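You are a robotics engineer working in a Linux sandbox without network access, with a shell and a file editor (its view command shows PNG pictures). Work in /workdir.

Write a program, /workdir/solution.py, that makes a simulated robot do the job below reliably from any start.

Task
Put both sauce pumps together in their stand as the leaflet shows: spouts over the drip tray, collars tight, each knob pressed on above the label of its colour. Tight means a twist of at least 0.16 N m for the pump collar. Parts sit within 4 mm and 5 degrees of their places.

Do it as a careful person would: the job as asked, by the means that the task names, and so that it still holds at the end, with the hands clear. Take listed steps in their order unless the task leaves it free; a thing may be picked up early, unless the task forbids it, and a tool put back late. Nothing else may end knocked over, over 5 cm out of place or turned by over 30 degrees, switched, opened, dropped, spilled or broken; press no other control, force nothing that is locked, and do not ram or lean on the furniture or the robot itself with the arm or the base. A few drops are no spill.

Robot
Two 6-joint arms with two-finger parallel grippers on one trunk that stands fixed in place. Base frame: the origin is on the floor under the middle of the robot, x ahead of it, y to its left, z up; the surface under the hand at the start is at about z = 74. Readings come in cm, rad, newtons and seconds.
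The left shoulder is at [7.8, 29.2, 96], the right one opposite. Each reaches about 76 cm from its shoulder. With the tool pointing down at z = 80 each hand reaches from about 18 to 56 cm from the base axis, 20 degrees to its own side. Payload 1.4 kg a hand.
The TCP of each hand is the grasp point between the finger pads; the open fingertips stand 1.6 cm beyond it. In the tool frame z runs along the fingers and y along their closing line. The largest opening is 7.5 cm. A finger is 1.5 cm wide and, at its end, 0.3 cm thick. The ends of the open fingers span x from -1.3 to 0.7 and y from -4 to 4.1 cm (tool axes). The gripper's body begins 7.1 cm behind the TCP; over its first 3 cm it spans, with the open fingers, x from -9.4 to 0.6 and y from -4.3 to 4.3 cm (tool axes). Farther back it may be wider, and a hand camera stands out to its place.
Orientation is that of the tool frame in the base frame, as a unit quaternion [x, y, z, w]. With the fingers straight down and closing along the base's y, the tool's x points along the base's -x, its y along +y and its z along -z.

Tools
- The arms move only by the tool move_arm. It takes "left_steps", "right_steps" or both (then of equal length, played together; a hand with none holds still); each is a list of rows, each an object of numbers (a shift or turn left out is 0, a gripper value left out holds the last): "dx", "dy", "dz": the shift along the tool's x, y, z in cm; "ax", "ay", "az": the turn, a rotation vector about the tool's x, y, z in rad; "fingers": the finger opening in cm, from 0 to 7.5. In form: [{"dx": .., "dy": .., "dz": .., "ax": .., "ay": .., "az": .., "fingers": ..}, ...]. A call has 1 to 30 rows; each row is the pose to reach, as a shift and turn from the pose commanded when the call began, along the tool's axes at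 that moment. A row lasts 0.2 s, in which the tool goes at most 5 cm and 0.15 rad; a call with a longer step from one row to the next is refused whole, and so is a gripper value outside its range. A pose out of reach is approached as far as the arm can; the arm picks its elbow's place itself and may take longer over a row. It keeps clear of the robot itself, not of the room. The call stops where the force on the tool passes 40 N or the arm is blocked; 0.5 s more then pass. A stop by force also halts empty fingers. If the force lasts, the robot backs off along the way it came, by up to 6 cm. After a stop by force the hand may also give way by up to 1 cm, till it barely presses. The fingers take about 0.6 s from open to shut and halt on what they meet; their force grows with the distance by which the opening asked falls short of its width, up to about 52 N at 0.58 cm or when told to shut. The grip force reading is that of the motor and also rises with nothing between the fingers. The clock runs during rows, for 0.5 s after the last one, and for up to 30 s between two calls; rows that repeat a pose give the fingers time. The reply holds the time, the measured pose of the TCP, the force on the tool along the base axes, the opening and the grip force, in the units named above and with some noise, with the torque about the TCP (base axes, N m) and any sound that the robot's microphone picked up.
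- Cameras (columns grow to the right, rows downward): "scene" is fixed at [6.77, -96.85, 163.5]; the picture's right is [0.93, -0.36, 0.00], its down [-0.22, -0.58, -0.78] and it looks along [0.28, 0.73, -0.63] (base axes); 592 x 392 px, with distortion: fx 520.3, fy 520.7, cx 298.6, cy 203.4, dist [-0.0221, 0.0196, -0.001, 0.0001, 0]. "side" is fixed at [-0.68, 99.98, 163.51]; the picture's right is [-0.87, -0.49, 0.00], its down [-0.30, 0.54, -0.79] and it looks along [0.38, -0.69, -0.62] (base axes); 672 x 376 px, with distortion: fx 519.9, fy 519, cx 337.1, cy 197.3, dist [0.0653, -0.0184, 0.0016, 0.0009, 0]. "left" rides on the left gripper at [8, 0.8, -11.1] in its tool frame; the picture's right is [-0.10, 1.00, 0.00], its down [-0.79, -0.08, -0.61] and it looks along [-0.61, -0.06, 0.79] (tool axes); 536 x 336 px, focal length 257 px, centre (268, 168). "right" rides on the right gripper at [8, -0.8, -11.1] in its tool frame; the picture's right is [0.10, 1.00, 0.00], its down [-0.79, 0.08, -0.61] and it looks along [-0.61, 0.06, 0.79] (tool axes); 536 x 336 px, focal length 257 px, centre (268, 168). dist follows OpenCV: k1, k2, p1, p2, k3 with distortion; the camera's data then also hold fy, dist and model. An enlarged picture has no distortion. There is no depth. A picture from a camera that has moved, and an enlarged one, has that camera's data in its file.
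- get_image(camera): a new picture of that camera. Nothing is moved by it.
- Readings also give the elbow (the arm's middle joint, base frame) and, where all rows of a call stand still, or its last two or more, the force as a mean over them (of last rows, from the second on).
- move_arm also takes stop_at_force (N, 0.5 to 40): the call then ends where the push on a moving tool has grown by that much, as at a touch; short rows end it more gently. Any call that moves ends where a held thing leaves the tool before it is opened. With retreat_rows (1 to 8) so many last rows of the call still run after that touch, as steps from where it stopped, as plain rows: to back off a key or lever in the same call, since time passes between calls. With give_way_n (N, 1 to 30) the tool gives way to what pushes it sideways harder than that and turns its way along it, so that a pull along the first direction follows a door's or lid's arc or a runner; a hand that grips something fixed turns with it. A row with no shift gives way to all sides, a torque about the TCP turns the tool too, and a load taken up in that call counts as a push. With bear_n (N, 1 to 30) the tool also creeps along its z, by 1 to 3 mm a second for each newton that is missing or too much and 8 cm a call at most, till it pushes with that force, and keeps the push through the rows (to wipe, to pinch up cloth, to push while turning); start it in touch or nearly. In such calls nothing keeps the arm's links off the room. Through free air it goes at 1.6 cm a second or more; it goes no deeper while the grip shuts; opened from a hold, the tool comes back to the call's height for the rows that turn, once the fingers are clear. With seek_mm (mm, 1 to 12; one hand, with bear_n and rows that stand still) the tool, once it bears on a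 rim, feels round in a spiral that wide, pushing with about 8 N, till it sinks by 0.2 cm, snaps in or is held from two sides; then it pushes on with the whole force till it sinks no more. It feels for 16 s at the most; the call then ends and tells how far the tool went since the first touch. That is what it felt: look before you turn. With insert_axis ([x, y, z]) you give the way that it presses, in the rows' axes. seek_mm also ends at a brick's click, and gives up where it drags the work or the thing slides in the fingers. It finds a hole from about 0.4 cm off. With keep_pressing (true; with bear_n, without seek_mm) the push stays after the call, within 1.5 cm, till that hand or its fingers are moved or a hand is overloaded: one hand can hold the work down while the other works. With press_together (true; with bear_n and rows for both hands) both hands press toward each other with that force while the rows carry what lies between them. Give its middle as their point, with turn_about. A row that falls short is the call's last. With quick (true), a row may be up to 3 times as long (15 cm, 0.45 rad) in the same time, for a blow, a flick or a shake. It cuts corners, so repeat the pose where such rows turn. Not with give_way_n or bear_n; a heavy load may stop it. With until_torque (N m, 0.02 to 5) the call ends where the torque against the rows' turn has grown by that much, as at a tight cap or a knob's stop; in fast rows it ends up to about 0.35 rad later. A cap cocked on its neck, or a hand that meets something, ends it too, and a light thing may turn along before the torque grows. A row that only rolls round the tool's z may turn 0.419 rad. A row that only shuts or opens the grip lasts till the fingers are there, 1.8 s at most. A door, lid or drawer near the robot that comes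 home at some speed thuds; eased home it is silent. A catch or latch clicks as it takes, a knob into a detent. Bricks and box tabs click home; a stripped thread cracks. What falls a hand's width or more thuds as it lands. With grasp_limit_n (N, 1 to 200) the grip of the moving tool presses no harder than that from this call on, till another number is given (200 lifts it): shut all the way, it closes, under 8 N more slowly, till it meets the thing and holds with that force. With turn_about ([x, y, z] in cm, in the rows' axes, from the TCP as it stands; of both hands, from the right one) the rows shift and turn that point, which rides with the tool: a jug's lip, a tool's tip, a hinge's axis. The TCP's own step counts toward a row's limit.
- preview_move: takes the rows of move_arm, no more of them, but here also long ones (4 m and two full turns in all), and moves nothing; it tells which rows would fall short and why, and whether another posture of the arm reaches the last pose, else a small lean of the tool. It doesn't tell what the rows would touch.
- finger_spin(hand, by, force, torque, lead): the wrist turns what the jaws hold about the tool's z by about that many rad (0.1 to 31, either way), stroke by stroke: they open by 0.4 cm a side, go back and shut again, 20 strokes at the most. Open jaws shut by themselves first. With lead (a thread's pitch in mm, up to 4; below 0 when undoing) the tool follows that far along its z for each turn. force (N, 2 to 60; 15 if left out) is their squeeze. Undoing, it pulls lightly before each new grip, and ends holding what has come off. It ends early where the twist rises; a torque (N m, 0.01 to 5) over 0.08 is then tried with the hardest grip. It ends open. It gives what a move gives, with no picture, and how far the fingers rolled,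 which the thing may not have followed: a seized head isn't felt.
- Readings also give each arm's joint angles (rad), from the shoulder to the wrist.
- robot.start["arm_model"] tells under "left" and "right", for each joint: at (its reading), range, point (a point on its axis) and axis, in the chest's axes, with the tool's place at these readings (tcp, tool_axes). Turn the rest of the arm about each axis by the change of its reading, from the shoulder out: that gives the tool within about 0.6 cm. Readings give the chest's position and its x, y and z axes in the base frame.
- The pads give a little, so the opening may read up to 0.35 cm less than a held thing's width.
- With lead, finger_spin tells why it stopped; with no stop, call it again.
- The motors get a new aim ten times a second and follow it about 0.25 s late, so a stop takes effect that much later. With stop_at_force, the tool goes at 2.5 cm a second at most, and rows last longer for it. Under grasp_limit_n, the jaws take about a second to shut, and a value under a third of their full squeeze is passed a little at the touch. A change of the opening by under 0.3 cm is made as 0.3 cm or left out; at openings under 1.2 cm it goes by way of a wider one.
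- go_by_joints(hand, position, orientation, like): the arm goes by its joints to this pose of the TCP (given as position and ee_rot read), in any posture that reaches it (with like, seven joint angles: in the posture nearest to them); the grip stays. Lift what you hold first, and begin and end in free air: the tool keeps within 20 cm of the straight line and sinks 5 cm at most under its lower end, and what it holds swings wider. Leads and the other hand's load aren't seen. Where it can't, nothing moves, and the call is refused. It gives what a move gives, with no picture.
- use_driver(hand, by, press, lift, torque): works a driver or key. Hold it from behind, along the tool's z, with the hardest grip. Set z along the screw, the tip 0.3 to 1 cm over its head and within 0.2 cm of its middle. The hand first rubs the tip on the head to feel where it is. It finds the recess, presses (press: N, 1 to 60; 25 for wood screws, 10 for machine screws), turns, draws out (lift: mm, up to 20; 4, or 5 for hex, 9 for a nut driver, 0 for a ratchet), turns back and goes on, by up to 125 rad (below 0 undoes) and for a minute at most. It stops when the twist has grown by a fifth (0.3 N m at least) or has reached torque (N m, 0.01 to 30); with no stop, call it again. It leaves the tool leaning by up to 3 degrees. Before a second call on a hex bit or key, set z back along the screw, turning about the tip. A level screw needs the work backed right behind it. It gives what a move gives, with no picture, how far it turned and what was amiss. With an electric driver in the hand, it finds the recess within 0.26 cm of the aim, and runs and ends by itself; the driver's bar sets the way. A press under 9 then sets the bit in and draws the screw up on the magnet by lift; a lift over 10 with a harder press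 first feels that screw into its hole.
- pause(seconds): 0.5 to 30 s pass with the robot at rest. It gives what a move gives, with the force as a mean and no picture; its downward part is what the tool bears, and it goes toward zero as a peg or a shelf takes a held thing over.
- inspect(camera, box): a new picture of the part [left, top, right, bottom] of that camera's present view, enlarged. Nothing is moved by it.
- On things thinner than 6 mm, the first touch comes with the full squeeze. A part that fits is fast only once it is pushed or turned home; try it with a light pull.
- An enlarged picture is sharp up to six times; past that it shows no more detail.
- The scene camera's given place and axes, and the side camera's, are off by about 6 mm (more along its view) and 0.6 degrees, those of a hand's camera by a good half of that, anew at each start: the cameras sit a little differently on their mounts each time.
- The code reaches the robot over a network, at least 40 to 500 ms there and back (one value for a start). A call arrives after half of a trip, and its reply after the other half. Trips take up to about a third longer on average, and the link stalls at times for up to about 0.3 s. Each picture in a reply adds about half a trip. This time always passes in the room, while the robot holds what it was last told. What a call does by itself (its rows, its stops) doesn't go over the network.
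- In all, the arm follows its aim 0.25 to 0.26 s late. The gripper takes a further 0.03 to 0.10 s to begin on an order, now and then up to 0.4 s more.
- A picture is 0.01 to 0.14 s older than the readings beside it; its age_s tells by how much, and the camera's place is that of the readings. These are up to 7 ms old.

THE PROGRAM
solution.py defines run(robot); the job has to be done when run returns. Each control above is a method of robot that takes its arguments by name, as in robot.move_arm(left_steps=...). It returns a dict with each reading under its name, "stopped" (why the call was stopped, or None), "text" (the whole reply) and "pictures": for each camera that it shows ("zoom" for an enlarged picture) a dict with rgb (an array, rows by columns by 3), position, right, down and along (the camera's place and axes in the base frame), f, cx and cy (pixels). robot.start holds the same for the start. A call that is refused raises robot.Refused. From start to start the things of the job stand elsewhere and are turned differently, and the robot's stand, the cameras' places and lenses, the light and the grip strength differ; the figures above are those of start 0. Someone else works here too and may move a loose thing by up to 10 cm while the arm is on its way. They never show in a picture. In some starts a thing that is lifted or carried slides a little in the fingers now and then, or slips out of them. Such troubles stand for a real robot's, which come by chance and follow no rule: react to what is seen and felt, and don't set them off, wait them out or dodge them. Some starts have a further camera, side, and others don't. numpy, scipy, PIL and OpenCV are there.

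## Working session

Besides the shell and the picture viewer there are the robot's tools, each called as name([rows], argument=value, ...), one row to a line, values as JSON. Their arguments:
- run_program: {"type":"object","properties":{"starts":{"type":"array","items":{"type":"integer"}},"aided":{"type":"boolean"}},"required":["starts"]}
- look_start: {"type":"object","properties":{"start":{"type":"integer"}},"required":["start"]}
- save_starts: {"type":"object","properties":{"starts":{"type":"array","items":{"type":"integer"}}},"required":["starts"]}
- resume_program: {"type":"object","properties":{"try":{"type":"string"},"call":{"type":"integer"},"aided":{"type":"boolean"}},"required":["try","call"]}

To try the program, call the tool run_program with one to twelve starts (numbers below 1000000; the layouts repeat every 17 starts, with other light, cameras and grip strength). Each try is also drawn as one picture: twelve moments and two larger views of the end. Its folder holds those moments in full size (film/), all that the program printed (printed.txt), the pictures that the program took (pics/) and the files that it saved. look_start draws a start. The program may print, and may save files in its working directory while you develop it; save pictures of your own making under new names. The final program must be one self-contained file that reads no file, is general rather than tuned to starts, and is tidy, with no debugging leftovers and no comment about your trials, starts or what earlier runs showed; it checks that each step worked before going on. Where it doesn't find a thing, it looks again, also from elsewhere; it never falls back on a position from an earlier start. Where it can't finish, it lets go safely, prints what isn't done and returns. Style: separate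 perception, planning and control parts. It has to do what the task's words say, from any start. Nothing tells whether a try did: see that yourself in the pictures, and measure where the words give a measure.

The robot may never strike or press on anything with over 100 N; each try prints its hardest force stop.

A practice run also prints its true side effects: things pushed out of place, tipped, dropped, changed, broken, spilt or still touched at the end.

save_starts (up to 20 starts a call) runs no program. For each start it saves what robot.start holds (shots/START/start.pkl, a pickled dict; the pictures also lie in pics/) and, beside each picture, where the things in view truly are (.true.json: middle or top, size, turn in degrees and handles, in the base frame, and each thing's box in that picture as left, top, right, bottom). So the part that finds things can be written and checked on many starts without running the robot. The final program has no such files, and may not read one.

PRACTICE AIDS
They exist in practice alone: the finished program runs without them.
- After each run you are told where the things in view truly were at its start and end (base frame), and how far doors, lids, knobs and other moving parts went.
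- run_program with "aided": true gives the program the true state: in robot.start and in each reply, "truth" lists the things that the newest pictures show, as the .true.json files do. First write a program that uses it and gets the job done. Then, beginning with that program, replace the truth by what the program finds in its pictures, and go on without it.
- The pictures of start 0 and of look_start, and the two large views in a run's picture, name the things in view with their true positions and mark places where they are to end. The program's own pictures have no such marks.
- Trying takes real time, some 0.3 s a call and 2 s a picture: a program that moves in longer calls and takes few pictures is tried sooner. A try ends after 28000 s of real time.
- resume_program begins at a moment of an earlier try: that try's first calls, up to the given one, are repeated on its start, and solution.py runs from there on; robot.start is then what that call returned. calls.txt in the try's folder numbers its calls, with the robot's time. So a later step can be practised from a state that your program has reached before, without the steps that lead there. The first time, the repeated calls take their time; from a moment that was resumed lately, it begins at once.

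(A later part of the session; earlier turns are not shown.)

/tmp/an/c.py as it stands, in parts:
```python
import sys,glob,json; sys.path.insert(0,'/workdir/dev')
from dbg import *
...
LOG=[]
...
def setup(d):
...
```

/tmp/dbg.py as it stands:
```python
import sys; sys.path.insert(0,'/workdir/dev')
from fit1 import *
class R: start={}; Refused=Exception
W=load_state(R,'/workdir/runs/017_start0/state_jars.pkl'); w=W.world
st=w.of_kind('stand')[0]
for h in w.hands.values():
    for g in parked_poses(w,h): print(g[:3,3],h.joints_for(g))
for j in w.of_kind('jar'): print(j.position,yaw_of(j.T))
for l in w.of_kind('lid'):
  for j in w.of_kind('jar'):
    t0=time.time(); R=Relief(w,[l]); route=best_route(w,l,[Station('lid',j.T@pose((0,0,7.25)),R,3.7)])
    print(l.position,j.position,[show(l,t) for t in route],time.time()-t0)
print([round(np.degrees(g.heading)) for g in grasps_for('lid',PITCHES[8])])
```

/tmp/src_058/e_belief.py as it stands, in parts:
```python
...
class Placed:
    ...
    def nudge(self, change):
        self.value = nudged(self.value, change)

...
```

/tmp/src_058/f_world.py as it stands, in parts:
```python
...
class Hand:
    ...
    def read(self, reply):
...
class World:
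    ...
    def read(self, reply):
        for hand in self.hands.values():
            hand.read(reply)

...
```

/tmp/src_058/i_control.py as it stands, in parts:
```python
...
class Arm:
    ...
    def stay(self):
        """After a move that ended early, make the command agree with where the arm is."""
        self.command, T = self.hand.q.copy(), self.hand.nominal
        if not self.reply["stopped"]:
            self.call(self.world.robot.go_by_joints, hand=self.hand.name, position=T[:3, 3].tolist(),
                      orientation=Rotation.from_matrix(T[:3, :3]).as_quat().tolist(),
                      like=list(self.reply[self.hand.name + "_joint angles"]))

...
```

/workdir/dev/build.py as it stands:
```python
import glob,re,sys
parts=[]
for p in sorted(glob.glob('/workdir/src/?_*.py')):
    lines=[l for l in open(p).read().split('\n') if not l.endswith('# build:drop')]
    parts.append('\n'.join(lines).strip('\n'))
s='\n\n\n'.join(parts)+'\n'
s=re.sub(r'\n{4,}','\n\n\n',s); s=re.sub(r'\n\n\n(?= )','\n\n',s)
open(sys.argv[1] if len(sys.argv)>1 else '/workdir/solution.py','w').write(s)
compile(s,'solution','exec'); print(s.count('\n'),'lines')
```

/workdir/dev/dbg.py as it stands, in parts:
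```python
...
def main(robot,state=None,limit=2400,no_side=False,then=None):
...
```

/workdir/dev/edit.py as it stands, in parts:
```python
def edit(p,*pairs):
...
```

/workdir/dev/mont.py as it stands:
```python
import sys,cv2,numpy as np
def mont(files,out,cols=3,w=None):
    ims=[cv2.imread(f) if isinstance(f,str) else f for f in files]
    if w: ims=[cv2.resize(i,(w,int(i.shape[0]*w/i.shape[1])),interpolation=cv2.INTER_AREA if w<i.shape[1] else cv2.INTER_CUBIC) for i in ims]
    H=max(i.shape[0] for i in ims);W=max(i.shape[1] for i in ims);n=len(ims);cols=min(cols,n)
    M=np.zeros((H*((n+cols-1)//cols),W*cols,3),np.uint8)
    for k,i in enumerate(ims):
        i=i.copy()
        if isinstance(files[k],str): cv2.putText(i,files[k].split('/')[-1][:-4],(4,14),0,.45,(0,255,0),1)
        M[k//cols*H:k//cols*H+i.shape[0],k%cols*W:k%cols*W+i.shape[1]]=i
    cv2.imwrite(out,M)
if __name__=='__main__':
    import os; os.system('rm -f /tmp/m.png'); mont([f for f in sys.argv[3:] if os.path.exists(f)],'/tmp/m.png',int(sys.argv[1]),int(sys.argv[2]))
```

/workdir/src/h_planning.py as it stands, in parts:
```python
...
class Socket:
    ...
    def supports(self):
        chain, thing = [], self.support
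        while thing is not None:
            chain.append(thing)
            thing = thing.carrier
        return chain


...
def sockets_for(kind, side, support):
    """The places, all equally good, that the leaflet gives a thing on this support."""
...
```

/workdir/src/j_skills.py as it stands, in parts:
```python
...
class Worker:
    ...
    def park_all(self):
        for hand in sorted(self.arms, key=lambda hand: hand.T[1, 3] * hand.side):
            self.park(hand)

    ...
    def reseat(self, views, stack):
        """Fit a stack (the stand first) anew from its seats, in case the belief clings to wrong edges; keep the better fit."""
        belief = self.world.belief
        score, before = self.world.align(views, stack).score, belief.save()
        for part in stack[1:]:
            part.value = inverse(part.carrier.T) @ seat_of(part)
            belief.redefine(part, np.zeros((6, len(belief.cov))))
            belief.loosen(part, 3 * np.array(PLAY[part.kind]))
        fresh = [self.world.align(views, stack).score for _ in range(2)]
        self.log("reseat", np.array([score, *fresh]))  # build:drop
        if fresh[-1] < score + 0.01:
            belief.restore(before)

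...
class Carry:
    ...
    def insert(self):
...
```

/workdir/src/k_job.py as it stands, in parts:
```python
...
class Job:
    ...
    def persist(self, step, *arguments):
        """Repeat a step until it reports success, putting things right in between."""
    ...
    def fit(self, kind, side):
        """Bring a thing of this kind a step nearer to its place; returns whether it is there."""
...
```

```bash
cd /workdir; cat > /tmp/ed.py <<'E'
import sys; sys.path.insert(0,'/workdir/dev')
from edit import edit
edit('src/j_skills.py',('if fresh[-1] < score + 0.01:','if fresh[-1] < score - 0.015:'),
('''in case the belief clings to wrong edges; keep the better fit."""''','''as the belief may cling to wrong edges; a worse fit is undone."""'''))
E
python3 /tmp/ed.py
cat > /tmp/an/d.py <<'E'
import sys; sys.path.insert(0,'/tmp/an')
from c import *
job,views=setup('runs/057_start166')
for kind in('tray','jar','lid','barrel','plunger','collar','knob'):
    sup=job.fitted.get((SUPPORTS[kind],1),job.stand); s=sockets_for(kind,1,sup)[0]; b=sup.T.copy()
    job.worker.reseat(views,s.supports()[::-1]); print(kind,[t.kind for t in s.supports()[::-1]],LOG[-1],gap(b,sup.T))
E
timeout 100 python3 /tmp/an/d.py; timeout 100 python3 /tmp/an/c.py runs/054_start16[35] runs/043_start12[57] runs/048_start145 runs/048_start135| cut -c1-200
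cat > dev/stub_str.py <<'E'
import sys; sys.path.insert(0,'/workdir/dev')
from dbg import *
def exp(job):
    w=job.world; r=w.robot; w.read(r.start)
    for a in job.worker.arms.values(): a.reply=dict(r.start,stopped=None); a.stay()
    job.fitted['jar',-1].nudge(np.array([.3,-.4,0,0,0,0])); job.fitted['collar',-1].nudge(np.array([0,.4,0,0,0,0]))
    for side in HANDS.values(): job.persist(job.check,side)
    job.worker.park_all()
def run(robot):
    main(robot,state='/workdir/runs/060_start191/state_1049_knob-1.pkl',then=exp,limit=2000)
E
cp dev/stub_str.py solution.py
```

```text
tray ['stand'] ('reseat', array([0.9, 0.9, 0.9])) (0.003116792052175929, 0.00019346102816582118)
jar ['stand'] ('reseat', array([0.9, 0.9, 0.9])) (0.0021084409128765617, 0.0001251670031569808)
lid ['stand', 'jar'] ('reseat', array([0.91, 0.91, 0.91])) (0.0320721407450614, 0.0049039518058998305)
barrel ['stand', 'jar', 'lid'] ('reseat', array([0.91, 0.9 , 0.91])) (0.008805963098243412, 0.0027517422444873992)
plunger ['stand', 'jar', 'lid', 'barrel'] ('reseat', array([0.91, 0.9 , 0.91])) (0.07836389942728816, 0.8158435897361115)
collar ['stand', 'jar', 'lid', 'barrel', 'plunger'] ('reseat', array([0.91, 0.9 , 0.91])) (0.08895791311330226, 0.38334783681965806)
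knob ['stand', 'jar', 'lid', 'barrel', 'plunger'] ('reseat', array([0.91, 0.9 , 0.91])) (0.0005932615100138264, 5.807835041081257e-05)
054_start163 3  1 [0.08 0.04] [0.01 0.  ] [0.9  0.89 0.9 ] | pump 0.01 0.01 | col 0.21 0.00 | z 0.35 0.00 t3
054_start163 3 -1 [-0.08  0.04] [-0.  0.] [0.88 0.89 0.88] | pump 0.03 0.01 | col 0.28 0.00 | z 0.32 0.02 t3
054_start165 3  1 [-0.03  0.01] [-0.  0.] [0.88 0.88 0.88] | pump 0.01 0.00 | col 0.32 0.00 | z 0.30 0.29 t3
054_start165 3 -1 [-0.13 -0.04] [-0.   -0.01] [0.81 0.87 0.89] | pump 0.02 0.01 | col 0.40 0.01 | z 0.23 0.05 t3
043_start125 3  1 [-0.14 -0.02] [-0.01 -0.  ] [0.86 0.87 0.87] | pump 0.03 0.00 | col 0.32 0.01 | z 0.37 0.01 t2
043_start125 3 -1 [-0.13 -0.04] [0.   0.01] [0.87 0.86 0.87] | pump 0.01 0.02 | col 0.36 0.01 | z 0.33 0.01 t2
043_start127 3  1 [-0.12 -0.01] [-0.  0.] [0.86 0.86 0.87] | pump 0.00 0.00 | col 0.33 0.01 | z 0.23 0.01 t3
043_start127 3 -1 [0.04 0.  ] [-0.  0.] [0.88 0.86 0.87] | pump 0.00 0.00 | col 0.05 0.00 | z 0.26 0.01 t3
048_start145 3  1 [-0.3  -0.29] [ 0.   -0.01] [0.89 0.89 0.9 ] | pump 0.00 0.00 | col 0.05 0.00 | z 0.16 0.15 t3
048_start145 3 -1 [-0.15  0.06] [ 0.   -0.01] [0.89 0.89 0.89] | pump 0.01 0.01 | col 0.31 0.01 | z 0.19 0.03 t2
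048_start135 3  1 [-0.02  0.1 ] [ 0. -0.] [0.85 0.85 0.86] | pump 0.01 0.00 | col 0.33 0.00 | z 0.24 0.01 t3
048_start135 3 -1 [-0.11  0.03] [ 0.   -0.01] [0.88 0.87 0.87] | pump 0.01 0.01 | col 0.19 0.01 | z 0.26 0.17 t2
```

resume_program(try="059_start191", call=1520, aided=true)

```text
start 191: the program ran to its end; ended at 3161 s after 43 calls; force stops 0; side effects: none; picture: runs/062_start191/film.png
truly, at the start (base frame, cm): sauce jar middle [65.5, 18.2, 78.0], turned -6.0 degrees; pump lid middle [63.8, 33.2, 76.8], turned -81.0 degrees; pump barrel middle [44.8, 51.2, 79.0], turned -70.0 degrees; pump plunger middle [45.5, 31.2, 81.1], turned -90.0 degrees; sauce jar middle [61.1, -15.4, 78.0], turned 97.0 degrees; pump lid middle [75.8, -24.8, 76.8], turned -17.0 degrees; pump barrel middle [37.4, 21.6, 79.0], turned -131.0 degrees; pump plunger middle [45.5, 20.2, 81.1], turned -90.0 degrees; drip tray middle [43.0, 0.5, 74.9], turned 96.0 degrees; pump collar middle [36.9, -18.2, 75.4], turned 72.0 degrees; red pump knob middle [55.7, -25.5, 75.5], turned -54.0 degrees; pump collar middle [47.8, -25.3, 75.4], turned -8.0 degrees; yellow pump knob middle [36.1, -25.5, 75.5], turned 85.0 degrees; pizza box right lid wing middle [40.9, 69.7, 74.1], turned to 0.0 degrees (shut 90.0, open 0.0); herb dip pot middle [54.5, 47.5, 75.1], turned -80.0 degrees; pizza box lid flap middle [51.5, 58.9, 74.1], turned to 0.0 degrees (shut 90.0, open 0.0)
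truly, at the end (base frame, cm): sauce jar middle [61.3, 6.9, 78.4], turned -91.0 degrees; pump lid middle [59.5, 6.8, 84.5], turned -90.0 degrees; pump plunger middle [62.6, 6.8, 82.9], turned -111.0 degrees; sauce jar middle [61.7, -4.0, 78.4], turned 90.0 degrees; pump lid middle [59.7, -3.8, 84.5], turned -90.0 degrees; pump plunger middle [62.9, -3.8, 82.9], turned -127.0 degrees; drip tray middle [52.5, 1.6, 75.3], turned 90.0 degrees; pump collar middle [62.5, 6.8, 84.8], turned 112.0 degrees; red pump knob middle [62.6, 6.8, 89.9], turned 5.0 degrees; pump collar middle [62.8, -3.8, 84.8], turned -6.0 degrees; yellow pump knob middle [62.9, -3.8, 89.9], turned 48.0 degrees; herb dip pot middle [54.5, 47.5, 75.1], turned -80.0 degrees; pizza box lid flap middle [51.5, 58.9, 74.1], turned to 0.0 degrees (shut 90.0, open 0.0)
truly, parts that move: pizza box right lid wing turns from 90 (shut) to 0 (open) degrees: 0 at the start, 0 to 0 on the way, 0 at the end; pizza box lid flap turns from 90 (shut) to 0 (open) degrees: 0 at the start, 0 to 0 on the way, 0 at the end
DONE 1092 29 5
```

```bash
cd /workdir; cut -c1-260 runs/062_start191/log.txt | grep -v "way \|sweep"; python3 dev/build.py; python3 dev/unused.py; grep -c "" solution.py; python3 -m py_compile solution.py; cp solution.py dev/cand_063.py
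```

```text
[1055]      v1 scrilesi s0.86 u2.4  stan76/88/94/84 jar88/81/81/97 lid90/88/94/84 plun68/58/99/99 coll83/76/91/85
[1055]      v2 scrilesi s0.86 u1.0  stan76/89/94/84 jar92/81/86/96 lid90/89/94/84 plun68/58/99/99 coll83/78/90/84
[1055]      v3 scrilesi s0.86 u1.8  stan75/89/94/84 jar84/87/68/78 lid90/88/94/85 plun68/58/99/99 coll80/78/92/82
[1055]      v4 scrilesi s0.86 u0.9  stan76/89/94/84 jar84/94/92/87 lid90/89/94/84 plun68/58/99/99 coll82/77/92/83
[1055]    reseat [0.86 0.86 0.86]
[1055] CHECK 1 [array([-0.13,  5.37,  0.42]), array([-0.16,  5.31,  7.72]), array([1.07, 5.3 , 1.64]), array([1.07, 5.3 , 2.21]), array([1.04, 5.31, 9.43]), array([ 1.08,  5.3 , 14.45])]
[1055]    astray 0.14 -0.1 [-0.14 -0.    0.  ]
[1059]      v5 scrilesi s0.79 u3.1  stan76/88/95/84 jar98/66/97/89 lid79/84/94/80 plun75/68/97/99 coll26/52/58/37
[1059]      v6 scrilesi s0.79 u2.5  stan76/84/94/84 jar98/71/98/83 lid78/85/94/80 plun81/68/97/99 coll28/56/62/41
[1059]      v7 scrilesi s0.79 u1.4  stan76/85/94/84 jar98/69/98/89 lid78/85/94/79 plun73/68/97/99 coll29/57/63/44
[1059]      v8 scrilesi s0.79 u2.5  stan76/87/95/84 jar98/69/97/86 lid79/85/94/80 plun73/68/97/99 coll27/55/59/35
[1059]      v9 scrilesi s0.85 u3.7  stan76/85/94/85 jar84/95/98/88 lid77/85/94/81 plun80/58/89/99 coll82/85/90/83
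[1059]      v10 scrilesi s0.86 u1.0  stan76/84/95/85 jar97/95/98/88 lid79/85/94/82 plun80/58/89/99 coll84/86/91/83
[1059]    reseat [0.79 0.85 0.86]
[1059] CHECK -1 [array([ 0.19, -5.52,  0.44]), array([ 0.37, -5.7 ,  7.74]), array([ 1.6 , -5.71,  1.66]), array([ 1.61, -5.71,  2.23]), array([ 1.58, -5.7 ,  9.44]), array([ 1.68, -5.69, 14.46])]
[1059]    astray 0.57 -0.6 [ 0.4  -0.41  0.  ]
[1064]      v11 scrilesi s0.87 u1.5  coll77/83/91/80 lid83/91/93/85 jar99/98/84 stan93/91/84
[1067]    astray 0.56 -0.6 [ 0.39 -0.4   0.  ]
[1073]      v12 scrilesi s0.85 u2.7  coll79/59/73/82 lid75/86/90/88 jar94/94/92/89 stan91/83/91/86
[1077]    centred [4.9, 2.8, 2.0, 1.6, 1.6]
[1082]      v13 scrilesi s0.83 u1.9  coll78/68/71/77 lid76/87/82/83 jar87/60/93/91 stan90/98/93/83
[1082]    astray 0.07 -0.1 [0.06 0.01 0.  ]
[1087]      v14 scrilesi s0.78 u1.3  coll79/36/90/83 lid80/31/85/85 jar89/90/94 stan93/91/81
[1092]      v15 scrilesi s0.85 u2.0  stan76/86/94/81 jar79/94/89/95 lid75/90/94/83 plun79/67/97/99 coll82/81/90/82
[1092]      v16 scrilesi s0.85 u0.7  stan76/84/94/81 jar81/95/89/92 lid75/90/94/83 plun79/67/97/99 coll82/83/90/81
[1092]      v17 scrilesi s0.84 u2.7  stan76/85/94/81 jar79/77/89/71 lid75/89/95/84 plun77/67/97/99 coll80/81/88/82
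[1092]      v18 scrilesi s0.85 u1.2  stan76/85/94/81 jar79/93/89/97 lid75/90/94/83 plun79/67/97/99 coll82/83/90/82
[1092]    reseat [0.85 0.84 0.85]
[1092] CHECK -1 [array([ 0.17, -5.47,  0.43]), array([ 0.06, -5.3 ,  7.73]), array([ 1.29, -5.31,  1.65]), array([ 1.3 , -5.32,  2.22]), array([ 1.26, -5.29,  9.44]), array([ 1.36, -5.31, 14.45])]
[1092]    astray 0.07 -0.3 [0.07 0.   0.  ]
2970 lines
unused: []
long lines []
['                print(f"Setback: {reason}.")', '            print(f"The hands could not be drawn back: {further}.")', '        print(f"Stopped: {trouble}. Not done: {\', \'.join(self.open_steps) or \'the last check\'}.")', '        print("Both pumps are put together.")']
2970
```

run_program(starts=[198,199,200,201,202,203,204,205,206,207,208,209], aided=false)

```text
start 198: the program ran to its end; ended at 2058 s after 981 calls; force stops 0; side effects: none; picture: runs/063_start198/film.png
truly, at the start (base frame, cm): sauce jar middle [63.9, 9.0, 78.0], turned 80.0 degrees; pump lid middle [59.0, 20.7, 76.8], turned -90.0 degrees; pump barrel middle [51.9, 8.1, 79.0], turned -91.0 degrees; pump plunger middle [45.5, 21.2, 81.1], turned -90.0 degrees; sauce jar middle [63.4, -27.3, 78.0], turned 47.0 degrees; pump lid middle [57.0, -45.5, 76.8], turned 53.0 degrees; pump barrel middle [37.7, 21.8, 79.0], turned 63.0 degrees; pump plunger middle [45.5, 10.2, 81.1], turned -90.0 degrees; drip tray middle [36.7, -13.4, 74.9], turned 94.0 degrees; pump collar middle [33.1, -30.7, 75.4], turned 116.0 degrees; red pump knob middle [47.8, -30.3, 75.5], turned -119.0 degrees; pump collar middle [43.4, -40.7, 75.4], turned 128.0 degrees; yellow pump knob middle [45.6, -11.3, 75.5], turned 71.0 degrees; herb dip pot middle [54.5, 37.5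, 75.1], turned -80.0 degrees
truly, at the end (base frame, cm): sauce jar middle [61.5, -3.2, 78.4], turned 88.0 degrees; pump lid middle [59.7, -3.2, 84.5], turned -90.0 degrees; pump barrel middle [62.7, -13.8, 80.6], turned -143.0 degrees; pump plunger middle [62.7, -3.2, 82.9], turned -105.0 degrees; sauce jar middle [61.5, -13.8, 78.4], turned 88.0 degrees; pump lid middle [59.6, -13.8, 84.5], turned -90.0 degrees; pump barrel middle [62.8, -3.2, 80.6], turned 16.0 degrees; pump plunger middle [62.6, -13.8, 82.9], turned -119.0 degrees; drip tray middle [52.4, -8.4, 75.3], turned 90.0 degrees; pump collar middle [62.8, -3.2, 84.8], turned 76.0 degrees; red pump knob middle [62.7, -3.2, 89.9], turned -108.0 degrees; pump collar middle [62.6, -13.8, 84.8], turned 168.0 degrees; yellow pump knob middle [62.6, -13.8, 89.9], turned 61.0 degrees; herb dip pot middle [54.5, 37.5, 75.1], turned -80.0 degrees; pizza box lid flap middle [51.5, 48.9, 74.1], turned to 0.0 degrees (shut 90.0, open 0.0); pizza box right lid wing middle [40.9, 59.7, 74.1], turned to 0.0 degrees (shut 90.0, open 0.0)
truly, parts that move: pizza box lid flap turns from 90 (shut) to 0 (open) degrees: 0 at the start, 0 to 0 on the way, 0 at the end; pizza box right lid wing turns from 90 (shut) to 0 (open) degrees: 0 at the start, 0 to 0 on the way, 0 at the end
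Both pumps are put together.

start 199: the program ran to its end; ended at 2120 s after 1053 calls; force stops 0; side effects: none; picture: runs/063_start199/film.png
truly, at the start (base frame, cm): sauce jar middle [67.3, 12.8, 78.0], turned -106.0 degrees; pump lid middle [67.4, 29.0, 76.8], turned -71.0 degrees; pump barrel middle [54.0, 12.9, 79.0], turned -15.0 degrees; pump plunger middle [45.5, 26.2, 81.1], turned -90.0 degrees; sauce jar middle [68.6, -22.3, 78.0], turned 178.0 degrees; pump lid middle [61.9, -36.0, 76.8], turned -94.0 degrees; pump barrel middle [37.9, 23.0, 79.0], turned 103.0 degrees; pump plunger middle [45.5, 15.2, 81.1], turned -90.0 degrees; drip tray middle [41.1, -10.9, 74.9], turned 89.0 degrees; pump collar middle [56.3, -24.0, 75.4], turned -158.0 degrees; red pump knob middle [36.2, -34.8, 75.5], turned 135.0 degrees; pump collar middle [46.0, -26.8, 75.4], turned 23.0 degrees; yellow pump knob middle [47.3, -35.8, 75.5], turned -103.0 degrees; pizza box right lid wing middle [40.9, 64.7, 74.1], turned to 0.0 degrees (shut 90.0, open 0.0); pizza box lid flap middle [51.5, 53.9, 74.1], turned to 0.0 degrees (shut 90.0, open 0.0); herb dip pot middle [54.5, 42.5, 75.1], turned -80.0 degrees
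truly, at the end (base frame, cm): sauce jar middle [61.4, 1.8, 78.4], turned -91.0 degrees; pump lid middle [59.5, 1.7, 84.5], turned -90.0 degrees; pump barrel middle [62.6, -8.8, 80.6], turned -41.0 degrees; pump plunger middle [62.5, 1.7, 82.9], turned -111.0 degrees; sauce jar middle [61.4, -8.8, 78.4], turned -92.0 degrees; pump lid middle [59.5, -8.8, 84.5], turned -90.0 degrees; pump barrel middle [62.5, 1.7, 80.6], turned 157.0 degrees; pump plunger middle [62.7, -8.8, 82.9], turned -123.0 degrees; drip tray middle [52.5, -3.5, 75.3], turned 90.0 degrees; pump collar middle [62.6, 1.7, 84.8], turned -140.0 degrees; red pump knob middle [62.5, 1.7, 89.9], turned -125.0 degrees; pump collar middle [62.6, -8.8, 84.8], turned 42.0 degrees; yellow pump knob middle [62.7, -8.8, 89.9], turned -74.0 degrees; herb dip pot middle [54.5, 42.5, 75.1], turned -80.0 degrees; pizza box lid flap middle [51.5, 53.9, 74.1], turned to 0.0 degrees (shut 90.0, open 0.0); pizza box right lid wing middle [40.9, 64.7, 74.1], turned to 0.0 degrees (shut 90.0, open 0.0)
truly, parts that move: pizza box right lid wing turns from 90 (shut) to 0 (open) degrees: 0 at the start, 0 to 0 on the way, 0 at the end; pizza box lid flap turns from 90 (shut) to 0 (open) degrees: 0 at the start, 0 to 0 on the way, 0 at the end
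Both pumps are put together.

start 200: the program ran to its end; ended at 1843 s after 960 calls; force stops 0; side effects: none; picture: runs/063_start200/film.png
truly, at the start (base frame, cm): sauce jar middle [50.5, 28.2, 78.0], turned 3.0 degrees; pump lid middle [67.2, 34.3, 76.8], turned 19.0 degrees; pump barrel middle [36.6, 41.3, 79.0], turned 23.0 degrees; pump plunger middle [40.5, 36.2, 81.1], turned -90.0 degrees; sauce jar middle [58.3, -11.9, 78.0], turned -177.0 degrees; pump lid middle [57.7, -27.6, 76.8], turned -87.0 degrees; pump barrel middle [32.2, 20.9, 79.0], turned -38.0 degrees; pump plunger middle [40.5, 25.2, 81.1], turned -90.0 degrees; drip tray middle [37.2, 2.7, 74.9], turned 77.0 degrees; pump collar middle [35.9, -16.6, 75.4], turned 124.0 degrees; red pump knob middle [44.5, -20.6, 75.5], turned 88.0 degrees; pump collar middle [65.9, -2.1, 75.4], turned 90.0 degrees; yellow pump knob middle [31.1, -28.4, 75.5], turned 116.0 degrees; herb dip pot middle [49.5, 52.5, 75.1], turned -80.0 degrees; chilli dip pot middle [60.5, 52.5, 75.1], turned -105.0 degrees
truly, at the end (base frame, cm): sauce jar middle [56.4, 11.8, 78.4], turned -92.0 degrees; pump lid middle [54.5, 11.8, 84.5], turned -90.0 degrees; pump barrel middle [57.6, 11.8, 80.6], turned -27.0 degrees; pump plunger middle [57.7, 11.7, 82.9], turned -120.0 degrees; sauce jar middle [56.5, 1.2, 78.4], turned -92.0 degrees; pump lid middle [54.6, 1.2, 84.5], turned -90.0 degrees; pump barrel middle [57.6, 1.2, 80.6], turned -1.0 degrees; pump plunger middle [57.7, 1.2, 82.9], turned -99.0 degrees; drip tray middle [47.5, 6.5, 75.3], turned 90.0 degrees; pump collar middle [57.7, 1.2, 84.8], turned 163.0 degrees; red pump knob middle [57.7, 11.7, 89.9], turned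 117.0 degrees; pump collar middle [57.6, 11.8, 84.8], turned 122.0 degrees; yellow pump knob middle [57.7, 1.2, 89.9], turned 75.0 degrees; herb dip pot middle [49.5, 52.5, 75.1], turned -80.0 degrees; pizza box lid flap middle [46.5, 63.9, 74.1], turned to 0.0 degrees (shut 90.0, open 0.0); chilli dip pot middle [60.5, 52.5, 75.1], turned -105.0 degrees
truly, parts that move: pizza box lid flap turns from 90 (shut) to 0 (open) degrees: 0 at the start, 0 to 0 on the way, 0 at the end
Both pumps are put together.

start 201: the simulator could not run this start; take another

start 202: the simulator could not run this start; take another

start 203: the program ran to its end; ended at 1840 s after 955 calls; force stops 0; side effects: none; picture: runs/063_start203/film.png
truly, at the start (base frame, cm): sauce jar middle [52.1, 19.0, 78.0], turned 62.0 degrees; pump lid middle [60.7, 34.3, 76.8], turned -110.0 degrees; pump barrel middle [31.5, 34.0, 79.0], turned -109.0 degrees; pump plunger middle [40.5, 31.2, 81.1], turned -90.0 degrees; sauce jar middle [62.8, -13.8, 78.0], turned -85.0 degrees; pump lid middle [67.7, -29.5, 76.8], turned 31.0 degrees; pump barrel middle [30.6, 19.2, 79.0], turned 113.0 degrees; pump plunger middle [40.5, 20.2, 81.1], turned -90.0 degrees; drip tray middle [36.0, 5.5, 74.9], turned -68.0 degrees; pump collar middle [33.7, -18.2, 75.4], turned -45.0 degrees; red pump knob middle [52.6, -23.8, 75.5], turned -118.0 degrees; pump collar middle [42.4, -32.4, 75.4], turned -44.0 degrees; yellow pump knob middle [33.6, -31.6, 75.5], turned 16.0 degrees
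truly, at the end (base frame, cm): sauce jar middle [56.4, 6.7, 78.4], turned 88.0 degrees; pump lid middle [54.6, 6.7, 84.5], turned -90.0 degrees; pump barrel middle [57.6, 6.6, 80.6], turned 159.0 degrees; pump plunger middle [57.6, 6.6, 82.9], turned -110.0 degrees; sauce jar middle [56.5, -3.8, 78.4], turned -92.0 degrees; pump lid middle [54.6, -3.9, 84.5], turned -90.0 degrees; pump barrel middle [57.7, -3.9, 80.6], turned 69.0 degrees; pump plunger middle [57.8, -3.8, 82.9], turned -118.0 degrees; drip tray middle [47.4, 1.5, 75.3], turned -90.0 degrees; pump collar middle [57.6, 6.6, 84.8], turned -7.0 degrees; red pump knob middle [57.6, 6.6, 89.9], turned -81.0 degrees; pump collar middle [57.6, -3.9, 84.8], turned -14.0 degrees; yellow pump knob middle [57.7, -3.8, 89.9], turned 95.0 degrees; herb dip pot middle [49.5, 47.5, 75.1], turned -80.0 degrees; pizza box lid flap middle [46.5, 58.9, 74.1], turned to 0.0 degrees (shut 90.0, open 0.0); chilli dip pot middle [60.5, 47.5, 75.1], turned -105.0 degrees
truly, parts that move: pizza box lid flap turns from 90 (shut) to 0 (open) degrees: 0 at the start, 0 to 0 on the way, 0 at the end
Setback: stopped in row 6 (right hand): the held thing left the tool; the commanded pose is now the measured one.
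Both pumps are put together.

start 204: the program ran to its end; ended at 1788 s after 924 calls; force stops 0; side effects: none; picture: runs/063_start204/film.png
truly, at the start (base frame, cm): sauce jar middle [51.1, 17.2, 78.0], turned -96.0 degrees; pump lid middle [58.8, 34.0, 76.8], turned -5.0 degrees; pump barrel middle [38.3, 44.0, 79.0], turned -165.0 degrees; pump plunger middle [40.5, 31.2, 81.1], turned -90.0 degrees; sauce jar middle [50.1, -18.0, 78.0], turned -85.0 degrees; pump lid middle [69.8, -31.9, 76.8], turned 120.0 degrees; pump barrel middle [33.7, 26.4, 79.0], turned -94.0 degrees; pump plunger middle [40.5, 20.2, 81.1], turned -90.0 degrees; drip tray middle [35.2, 4.0, 74.9], turned -96.0 degrees; pump collar middle [39.3, -21.9, 75.4], turned 99.0 degrees; red pump knob middle [40.6, -28.7, 75.5], turned -77.0 degrees; pump collar middle [34.8, -14.4, 75.4], turned 107.0 degrees; yellow pump knob middle [32.8, -31.2, 75.5], turned -146.0 degrees; herb dip pot middle [49.5, 47.5, 75.1], turned -80.0 degrees
truly, at the end (base frame, cm): sauce jar middle [56.5, 6.8, 78.4], turned -92.0 degrees; pump lid middle [54.5, 6.8, 84.5], turned -90.0 degrees; pump barrel middle [57.6, 6.8, 80.6], turned 144.0 degrees; pump plunger middle [57.6, 6.8, 82.9], turned -111.0 degrees; sauce jar middle [56.4, -3.8, 78.4], turned -91.0 degrees; pump lid middle [54.5, -3.8, 84.5], turned -90.0 degrees; pump barrel middle [57.7, -3.8, 80.6], turned -167.0 degrees; pump plunger middle [57.6, -3.8, 82.9], turned -120.0 degrees; drip tray middle [47.6, 1.4, 75.3], turned -90.0 degrees; pump collar middle [57.6, -3.7, 84.8], turned 150.0 degrees; red pump knob middle [57.6, 6.8, 89.9], turned -87.0 degrees; pump collar middle [57.6, 6.8, 84.8],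 turned 147.0 degrees; yellow pump knob middle [57.6, -3.8, 89.9], turned -55.0 degrees; herb dip pot middle [49.5, 47.5, 75.1], turned -80.0 degrees; pizza box lid flap middle [46.5, 58.9, 74.1], turned to 0.0 degrees (shut 90.0, open 0.0); chilli dip pot middle [60.5, 47.5, 75.1], turned -105.0 degrees
truly, parts that move: pizza box lid flap turns from 90 (shut) to 0 (open) degrees: 0 at the start, 0 to 0 on the way, 0 at the end
Both pumps are put together.

start 205: the simulator could not run this start; take another

start 206: the program ran to its end; ended at 2154 s after 942 calls; force stops 0; side effects: none; picture: runs/063_start206/film.png
truly, at the start (base frame, cm): sauce jar middle [47.0, 26.0, 78.0], turned -82.0 degrees; pump lid middle [49.3, 38.3, 76.8], turned -86.0 degrees; pump barrel middle [27.8, 24.7, 79.0], turned 152.0 degrees; pump plunger middle [35.5, 36.2, 81.1], turned -90.0 degrees; sauce jar middle [54.6, -14.5, 78.0], turned 92.0 degrees; pump lid middle [54.4, -26.3, 76.8], turned -86.0 degrees; pump barrel middle [59.2, 14.9, 79.0], turned -55.0 degrees; pump plunger middle [35.5, 25.2, 81.1], turned -90.0 degrees; drip tray middle [29.2, 7.3, 74.9], turned 91.0 degrees; pump collar middle [41.9, -8.5, 75.4], turned 173.0 degrees; red pump knob middle [31.5, -22.2, 75.5], turned 101.0 degrees; pump collar middle [26.9, -12.8, 75.4], turned 34.0 degrees; yellow pump knob middle [39.7, -24.1, 75.5], turned -123.0 degrees; herb dip pot middle [44.5, 52.5, 75.1], turned -80.0 degrees
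truly, at the end (base frame, cm): sauce jar middle [51.5, 11.8, 78.4], turned -92.0 degrees; pump lid middle [49.5, 11.8, 84.5], turned -90.0 degrees; pump barrel middle [52.5, 1.3, 80.6], turned -162.0 degrees; pump plunger middle [52.6, 11.8, 82.9], turned -115.0 degrees; sauce jar middle [51.4, 1.2, 78.4], turned 88.0 degrees; pump lid middle [49.5, 1.2, 84.5], turned -90.0 degrees; pump barrel middle [52.5, 11.8, 80.6], turned -57.0 degrees; pump plunger middle [52.6, 1.3, 82.9], turned -141.0 degrees; drip tray middle [42.6, 6.7, 75.3], turned 90.0 degrees; pump collar middle [52.6, 11.8, 84.8], turned -166.0 degrees; red pump knob middle [52.6, 11.8, 89.9], turned 142.0 degrees; pump collar middle [52.6, 1.2, 84.8], turned 63.0 degrees; yellow pump knob middle [52.6, 1.3, 89.9], turned -103.0 degrees; herb dip pot middle [44.5, 52.5, 75.1], turned -80.0 degrees; pizza box lid flap middle [41.5, 63.9, 74.1], turned to 0.0 degrees (shut 90.0, open 0.0); chilli dip pot middle [55.5, 52.5, 75.1], turned -105.0 degrees
truly, parts that move: pizza box lid flap turns from 90 (shut) to 0 (open) degrees: 0 at the start, 0 to 0 on the way, 0 at the end
Setback: the jar is not where it was.
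Both pumps are put together.

start 207: the simulator could not run this start; take another

start 208: the simulator could not run this start; take another

start 209: the simulator could not run this start; take another
```

```bash
cd /workdir; df -h /workdir /tmp | cat; free -m; ls -d runs/063*; for n in 201 202 205 207 208 209; do echo "== $n"; ls -la runs/063_start$n 2>/dev/null | head -8; tail -2 runs/063_start$n/calls.txt 2>/dev/null; cat runs/063_start$n/printed.txt 2>/dev/null | tail -3; done; ps aux --sort=-%mem | head -5 | cut -c1-160
```

```text
Filesystem      Size  Used Avail Use% Mounted on
/dev/vda        252G   23G   60G  28% /
/dev/vda        252G   23G   60G  28% /
               total        used        free      shared  buff/cache   available
Mem:            3984         451        3047          13         782        3533
Swap:              0           0           0
runs/063_start198
runs/063_start199
runs/063_start200
runs/063_start201
runs/063_start202
runs/063_start203
runs/063_start204
runs/063_start205
runs/063_start206
runs/063_start207
runs/063_start208
runs/063_start209
== 201
total 192
drwxr-xr-x   4 agent agent   4096 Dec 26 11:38 .
drwxr-xr-x 222 agent agent  12288 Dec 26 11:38 ..
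drwxr-xr-x   2 agent agent  20480 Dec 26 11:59 .link
drwxr-xr-x   2 agent agent  12288 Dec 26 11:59 pics
-rw-r--r--   1 agent agent      0 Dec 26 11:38 printed.txt
-rw-r--r--   1 agent agent 145705 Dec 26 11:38 solution.py
== 202
total 192
drwxr-xr-x   4 agent agent   4096 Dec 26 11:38 .
drwxr-xr-x 222 agent agent  12288 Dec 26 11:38 ..
drwxr-xr-x   2 agent agent  20480 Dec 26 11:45 .link
drwxr-xr-x   2 agent agent  12288 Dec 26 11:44 pics
-rw-r--r--   1 agent agent      0 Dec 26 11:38 printed.txt
-rw-r--r--   1 agent agent 145705 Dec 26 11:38 solution.py
== 205
total 204
drwxr-xr-x   4 agent agent   4096 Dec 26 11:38 .
drwxr-xr-x 222 agent agent  12288 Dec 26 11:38 ..
drwxr-xr-x   2 agent agent  20480 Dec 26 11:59 .link
drwxr-xr-x   2 agent agent  20480 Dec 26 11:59 pics
-rw-r--r--   1 agent agent      0 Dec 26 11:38 printed.txt
-rw-r--r--   1 agent agent 145705 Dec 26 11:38 solution.py
== 207
total 204
drwxr-xr-x   4 agent agent   4096 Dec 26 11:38 .
drwxr-xr-x 222 agent agent  12288 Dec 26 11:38 ..
drwxr-xr-x   2 agent agent  20480 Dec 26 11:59 .link
drwxr-xr-x   2 agent agent  20480 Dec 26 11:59 pics
-rw-r--r--   1 agent agent    191 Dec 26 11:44 printed.txt
-rw-r--r--   1 agent agent 145705 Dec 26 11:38 solution.py
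Setback: the lid is not where it was.
Setback: the arm fell short of a pose.
Setback: stopped in row 19 (left hand): the held thing left the tool; the commanded pose is now the measured one.
== 208
total 212
drwxr-xr-x   4 agent agent   4096 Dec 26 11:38 .
drwxr-xr-x 222 agent agent  12288 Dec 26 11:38 ..
drwxr-xr-x   2 agent agent  20480 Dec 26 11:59 .link
drwxr-xr-x   2 agent agent  20480 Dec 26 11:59 pics
-rw-r--r--   1 agent agent    113 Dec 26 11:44 printed.txt
-rw-r--r--   1 agent agent 145705 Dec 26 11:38 solution.py
Setback: stopped in row 6 (left hand): the held thing left the tool; the commanded pose is now the measured one.
== 209
total 204
drwxr-xr-x   4 agent agent   4096 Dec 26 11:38 .
drwxr-xr-x 222 agent agent  12288 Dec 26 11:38 ..
drwxr-xr-x   2 agent agent  20480 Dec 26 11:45 .link
drwxr-xr-x   2 agent agent  20480 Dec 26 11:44 pics
-rw-r--r--   1 agent agent     39 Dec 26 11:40 printed.txt
-rw-r--r--   1 agent agent 145705 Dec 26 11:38 solution.py
Setback: the tray is not where it was.
USER       PID %CPU %MEM    VSZ   RSS TTY      STAT START   TIME COMMAND
root         1  0.6  0.3  67332 15140 ?        S<Ll Dec25   8:06 /process_api --firecracker-init --addr 0.0.0.0:2024 --max-ws-buffer-size 32768 --block-local-co
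agent      554  0.0  0.1   7112  4236 ?        R    12:22   0:00 ps aux --sort=-%mem
agent      556  0.0  0.0   7696  3348 ?        S    12:22   0:00 cut -c1-160
```

```bash
cd /workdir; for n in 198 199 200 201 202 203 204 205 206 207 208 209; do d=runs/063_start$n; echo "$n pics $(ls $d/pics/*.png | wc -l) first $(ls -tr --time-style=+%T -l $d/pics | sed -n 2p | awk '{print $6}') last $(ls -t --time-style=+%T -l $d/pics | sed -n 2,4p | awk '{print $6}' | tr '\n' ' ')"; done; for n in 186 190 197; do d=runs/059_start$n; echo "$n pics $(ls $d/pics/*.png | wc -l) first $(ls -tr --time-style=+%T -l $d/pics | sed -n 2p | awk '{print $6}') last $(ls -t --time-style=+%T -l $d/pics | sed -n 2p | awk '{print $6}')"; done
```

```text
198 pics 427 first 00:00:00 last 00:00:00 00:00:00 00:00:00 
199 pics 449 first 00:00:00 last 00:00:00 00:00:00 00:00:00 
200 pics 432 first 00:00:00 last 00:00:00 00:00:00 00:00:00 
201 pics 180 first 00:00:00 last 00:00:00 00:00:00 00:00:00 
202 pics 173 first 00:00:00 last 00:00:00 00:00:00 00:00:00 
203 pics 425 first 00:00:00 last 00:00:00 00:00:00 00:00:00 
204 pics 396 first 00:00:00 last 00:00:00 00:00:00 00:00:00 
205 pics 206 first 00:00:00 last 00:00:00 00:00:00 00:00:00 
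206 pics 419 first 00:00:00 last 00:00:00 00:00:00 00:00:00 
207 pics 216 first 00:00:00 last 00:00:00 00:00:00 00:00:00 
208 pics 191 first 00:00:00 last 00:00:00 00:00:00 00:00:00 
209 pics 192 first 00:00:00 last 00:00:00 00:00:00 00:00:00 
186 pics 385 first 00:00:00 last 00:00:00
190 pics 377 first 00:00:00 last 00:00:00
197 pics 436 first 00:00:00 last 00:00:00
```

```bash
cd /workdir; ls runs/063_start207/pics/*.png | sed 's/.*\///' | sort -n | tail -3; python3 dev/mont.py 8 240 $(ls runs/063_start207/pics/*_zoom.png | awk -F/ '{split($NF,a,"_"); print a[1], $0}' | sort -n | tail -64 | cut -d' ' -f2)
```

```text
439_zoom.png
440_zoom.png
441_zoom.png
```

View /tmp/m.png

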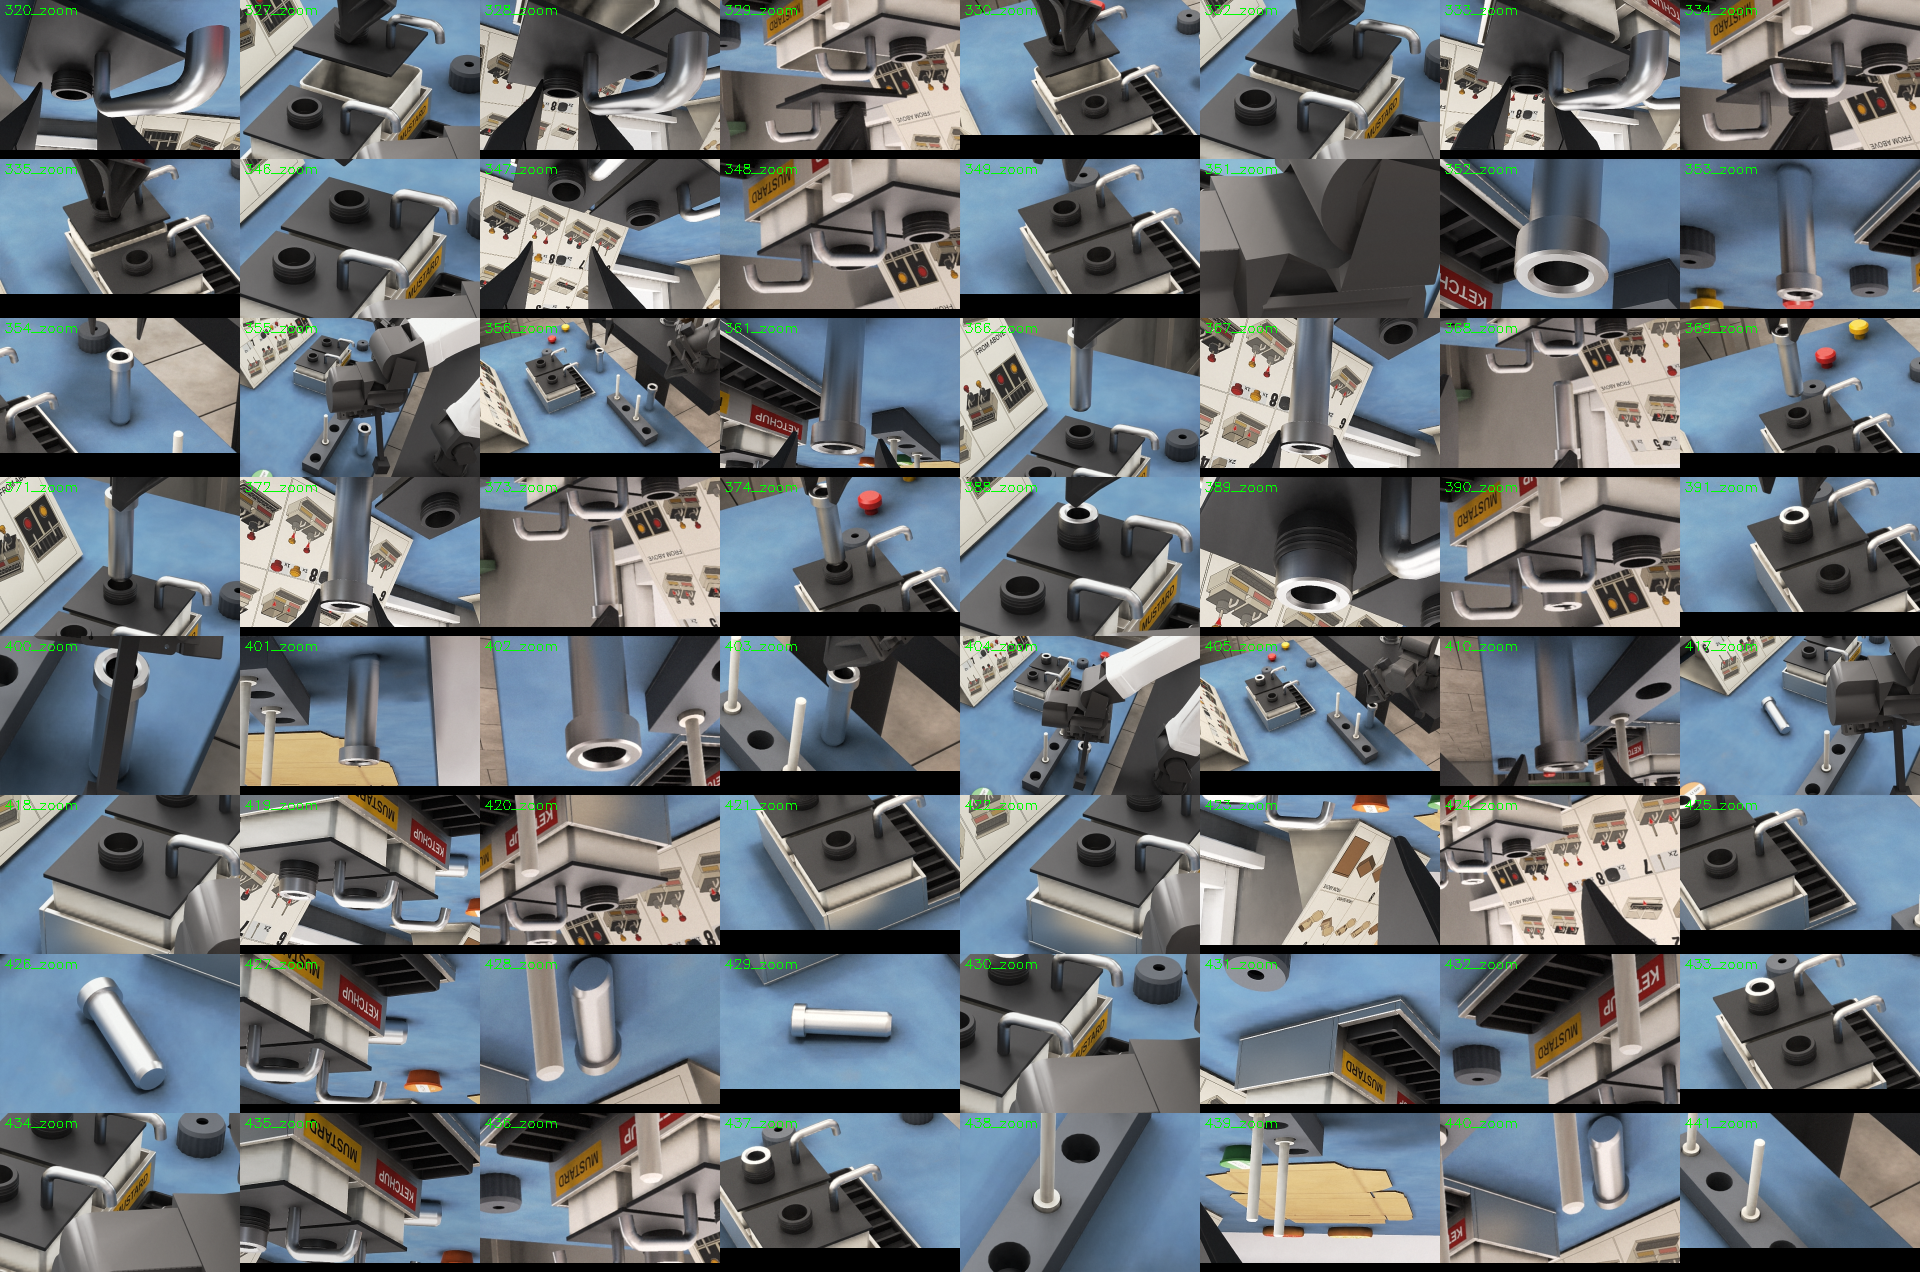

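```bash
cd /workdir; sed -n '/^class Finder/,$p' src/g_search.py
```

```text
class Finder:
    """Searches pictures for the things that the world still lacks, and reads the labels."""

    def __init__(self, world):
        self.world, self.labels = world, {1: np.zeros(2), -1: np.zeros(2)}
        self.strays, self.merits, world.ground = {}, {}, Ground()

    def missing(self):
        return [kind for kind, count in STOCK.items() if len(self.world.of_kind(kind)) < count]

    def unseen(self):
        """The kinds of which a thing has never been found."""
        known = [thing.kind for thing in (*self.world.things, *self.strays)]
        return [kind for kind, count in STOCK.items() if known.count(kind) < count]

    def labels_read(self):
        return min(map(np.linalg.norm, self.labels.values())) > 8 and unit(self.labels[1]) @ unit(self.labels[-1]) < 0.85

    def sight(self, camera, points=None):
        box = camera.frame(points)
        if box is None:
            return None
        picture = self.world.picture(camera, box)
        if self.world.things:
            self.world.fit({camera: picture}, self.world.things)
        sight = Sight(self.world, camera, picture)
        return sight if sight.tones else None

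    def survey(self, camera, points=None):
        sight = self.sight(camera, points)
        if sight is None:
            return
        for stray in list(self.strays):
            self.trace(sight, stray)
        for kind in self.unseen():
            pattern = patterns_of(kind)[0]
            for score, T in sight.candidates(pattern, self.world.ground.places(pattern.step), STOCK[kind] + 1):
                if score > 0.64 and kind in self.unseen():
                    self.confirm(sight, kind, T)
        self.read_labels(sight)
        self.world.ground.carve(sight)

    def confirm(self, sight, kind, T):
        """Try an upright candidate on an enlarged picture, and keep it if it holds."""
        world, camera, shape = self.world, sight.camera, SHAPES[kind]
        if world.is_taken(shape, T):
            return
        saved = world.belief.save()
        thing = world.add(kind, shifted(T, world.floor_at(T[:3, 3]) * UP), [3, 3, 0.02, 0.002, 0.002, 0.08 * bool(shape.period)])
        rough, fine = world.fit({camera: sight.picture}, [thing], 5.0).get(thing, 0), 0
        if rough > 0.5 and not world.is_taken(shape, thing.T, thing):
            views = world.views(thing.points(), [camera])
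            fine = world.fit(views, [thing], 8.0).get(thing, 0) * min(1.0, world.share_in_sight(thing, views) / 0.4)
        self.verdict(kind, thing, 0.0, rough, fine)  # build:drop
        if fine > 0.6:
            thing.colour = unit(sight.colour_of(thing.T, SPOTS["knob"]["vivid"])) if kind == "knob" else None
            self.keep_better(thing, fine)
        else:
            world.remove(thing, saved)

    def keep_better(self, thing, merit):
        """Of two wide things that were found at one place, only one can be true."""
        self.merits[thing] = merit
        for other in self.world.of_kind(*WIDE) if thing.kind in WIDE else ():
            if other is not thing and gap(other.T, thing.T)[0] < 4.5:
                return self.world.remove(min(thing, other, key=lambda found: self.merits.get(found, 1)))

    def lose(self, thing, *guesses):
        """Forget where a thing is, but for some guesses; from now on it is looked for in any pose."""
        thing.hand_to(None)
        self.strays[thing] = [*guesses, thing.T]
        self.world.remove(thing)

    def stray_poses(self, sight, stray):
        """Where the picture suggests that a stray thing is, best first."""
        ground, last = self.world.ground, stray.position
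        reach, found = 0.8 * np.abs(stray.shape.surface(1.0)[:, 1]).max(), []
        for pattern in patterns_of(stray.kind):
            layers = [ground.places(pattern.step)] + [ground.places(pattern.step, self.world.things, r) for r in (0.5, reach)]
            found += sight.candidates(pattern, layers[0], 2) + sight.candidates(pattern, np.vstack(layers[1:]), 2)
        ranked = [(score - 0.003 * np.linalg.norm((T[:3, 3] - last)[:2]), T) for score, T in found]
        return [(score, T) for score, T in sorted(ranked, key=lambda pair: -pair[0])[:5] if score > 0.5]

    def trace(self, sight, stray):
        """Try the likely poses of a stray thing from all cameras, and keep the best if it holds."""
        world, shape = self.world, stray.shape
        guesses, self.strays[stray] = self.strays[stray], []
        poses = [(1.0, T) for T in guesses] + self.stray_poses(sight, stray)
        thing = world.add(stray.kind, stray.T, [0.02, 0.02, 0.02, 0.002, 0.002, 0.002])
        saved, pictures = world.belief.save(), []
        best = (0.62, saved)
        for score, T in poses:
            world.belief.restore(saved)
            thing.value = T.copy()
            views = next((views for at, views in pictures if gap(at, T)[0] < 0.3 * shape.radius + 1), None)
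            if views is None:
                views = world.views(np.vstack([thing.points() + shift for shift in (-1.5, 1.5)]))
                pictures.append((T, views))
            loosen = lambda scale: thing.jolt(pose(apply(T, shape.middle)), [0.5 + 0.1 * scale] * 2 + [0.2 * scale - 0.15]
                                              + [0.03 * scale - 0.025] * 2 + [0.1])
            support = world.refit(views, [thing], loosen, 0.75).get(thing, 0)
            merit = support * min(1.0, world.share_in_sight(thing, views) / (0.5 if score < 1 else 0.1))
            merit *= thing.points()[:, 2].min() > TABLE - 0.35 and not world.is_taken(shape, thing.T, thing)
            self.verdict(stray.kind, thing, score, support, merit)  # build:drop
            best = max(best, (merit, world.belief.save()), key=lambda option: option[0])
        world.belief.restore(best[1])
        if best[1] is saved:
            world.remove(thing)
        else:
            thing.colour = stray.colour
            del self.strays[stray]

    def verdict(self, *what):  # build:drop
        pass  # build:drop

    def read_labels(self, sight):
        for stand in self.world.of_kind("stand"):
            for side in self.labels:
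                heights = np.linspace(*LABEL_Z, 6)[1:-1]
                spots = [(STAND_FRONT - 0.1, side * BAY_Y + y, z) for y in np.linspace(-3.5, 3.5, 12) for z in heights]
                self.labels[side] += sight.colour_of(stand.T, spots, self.world.things + sight.arms)
```

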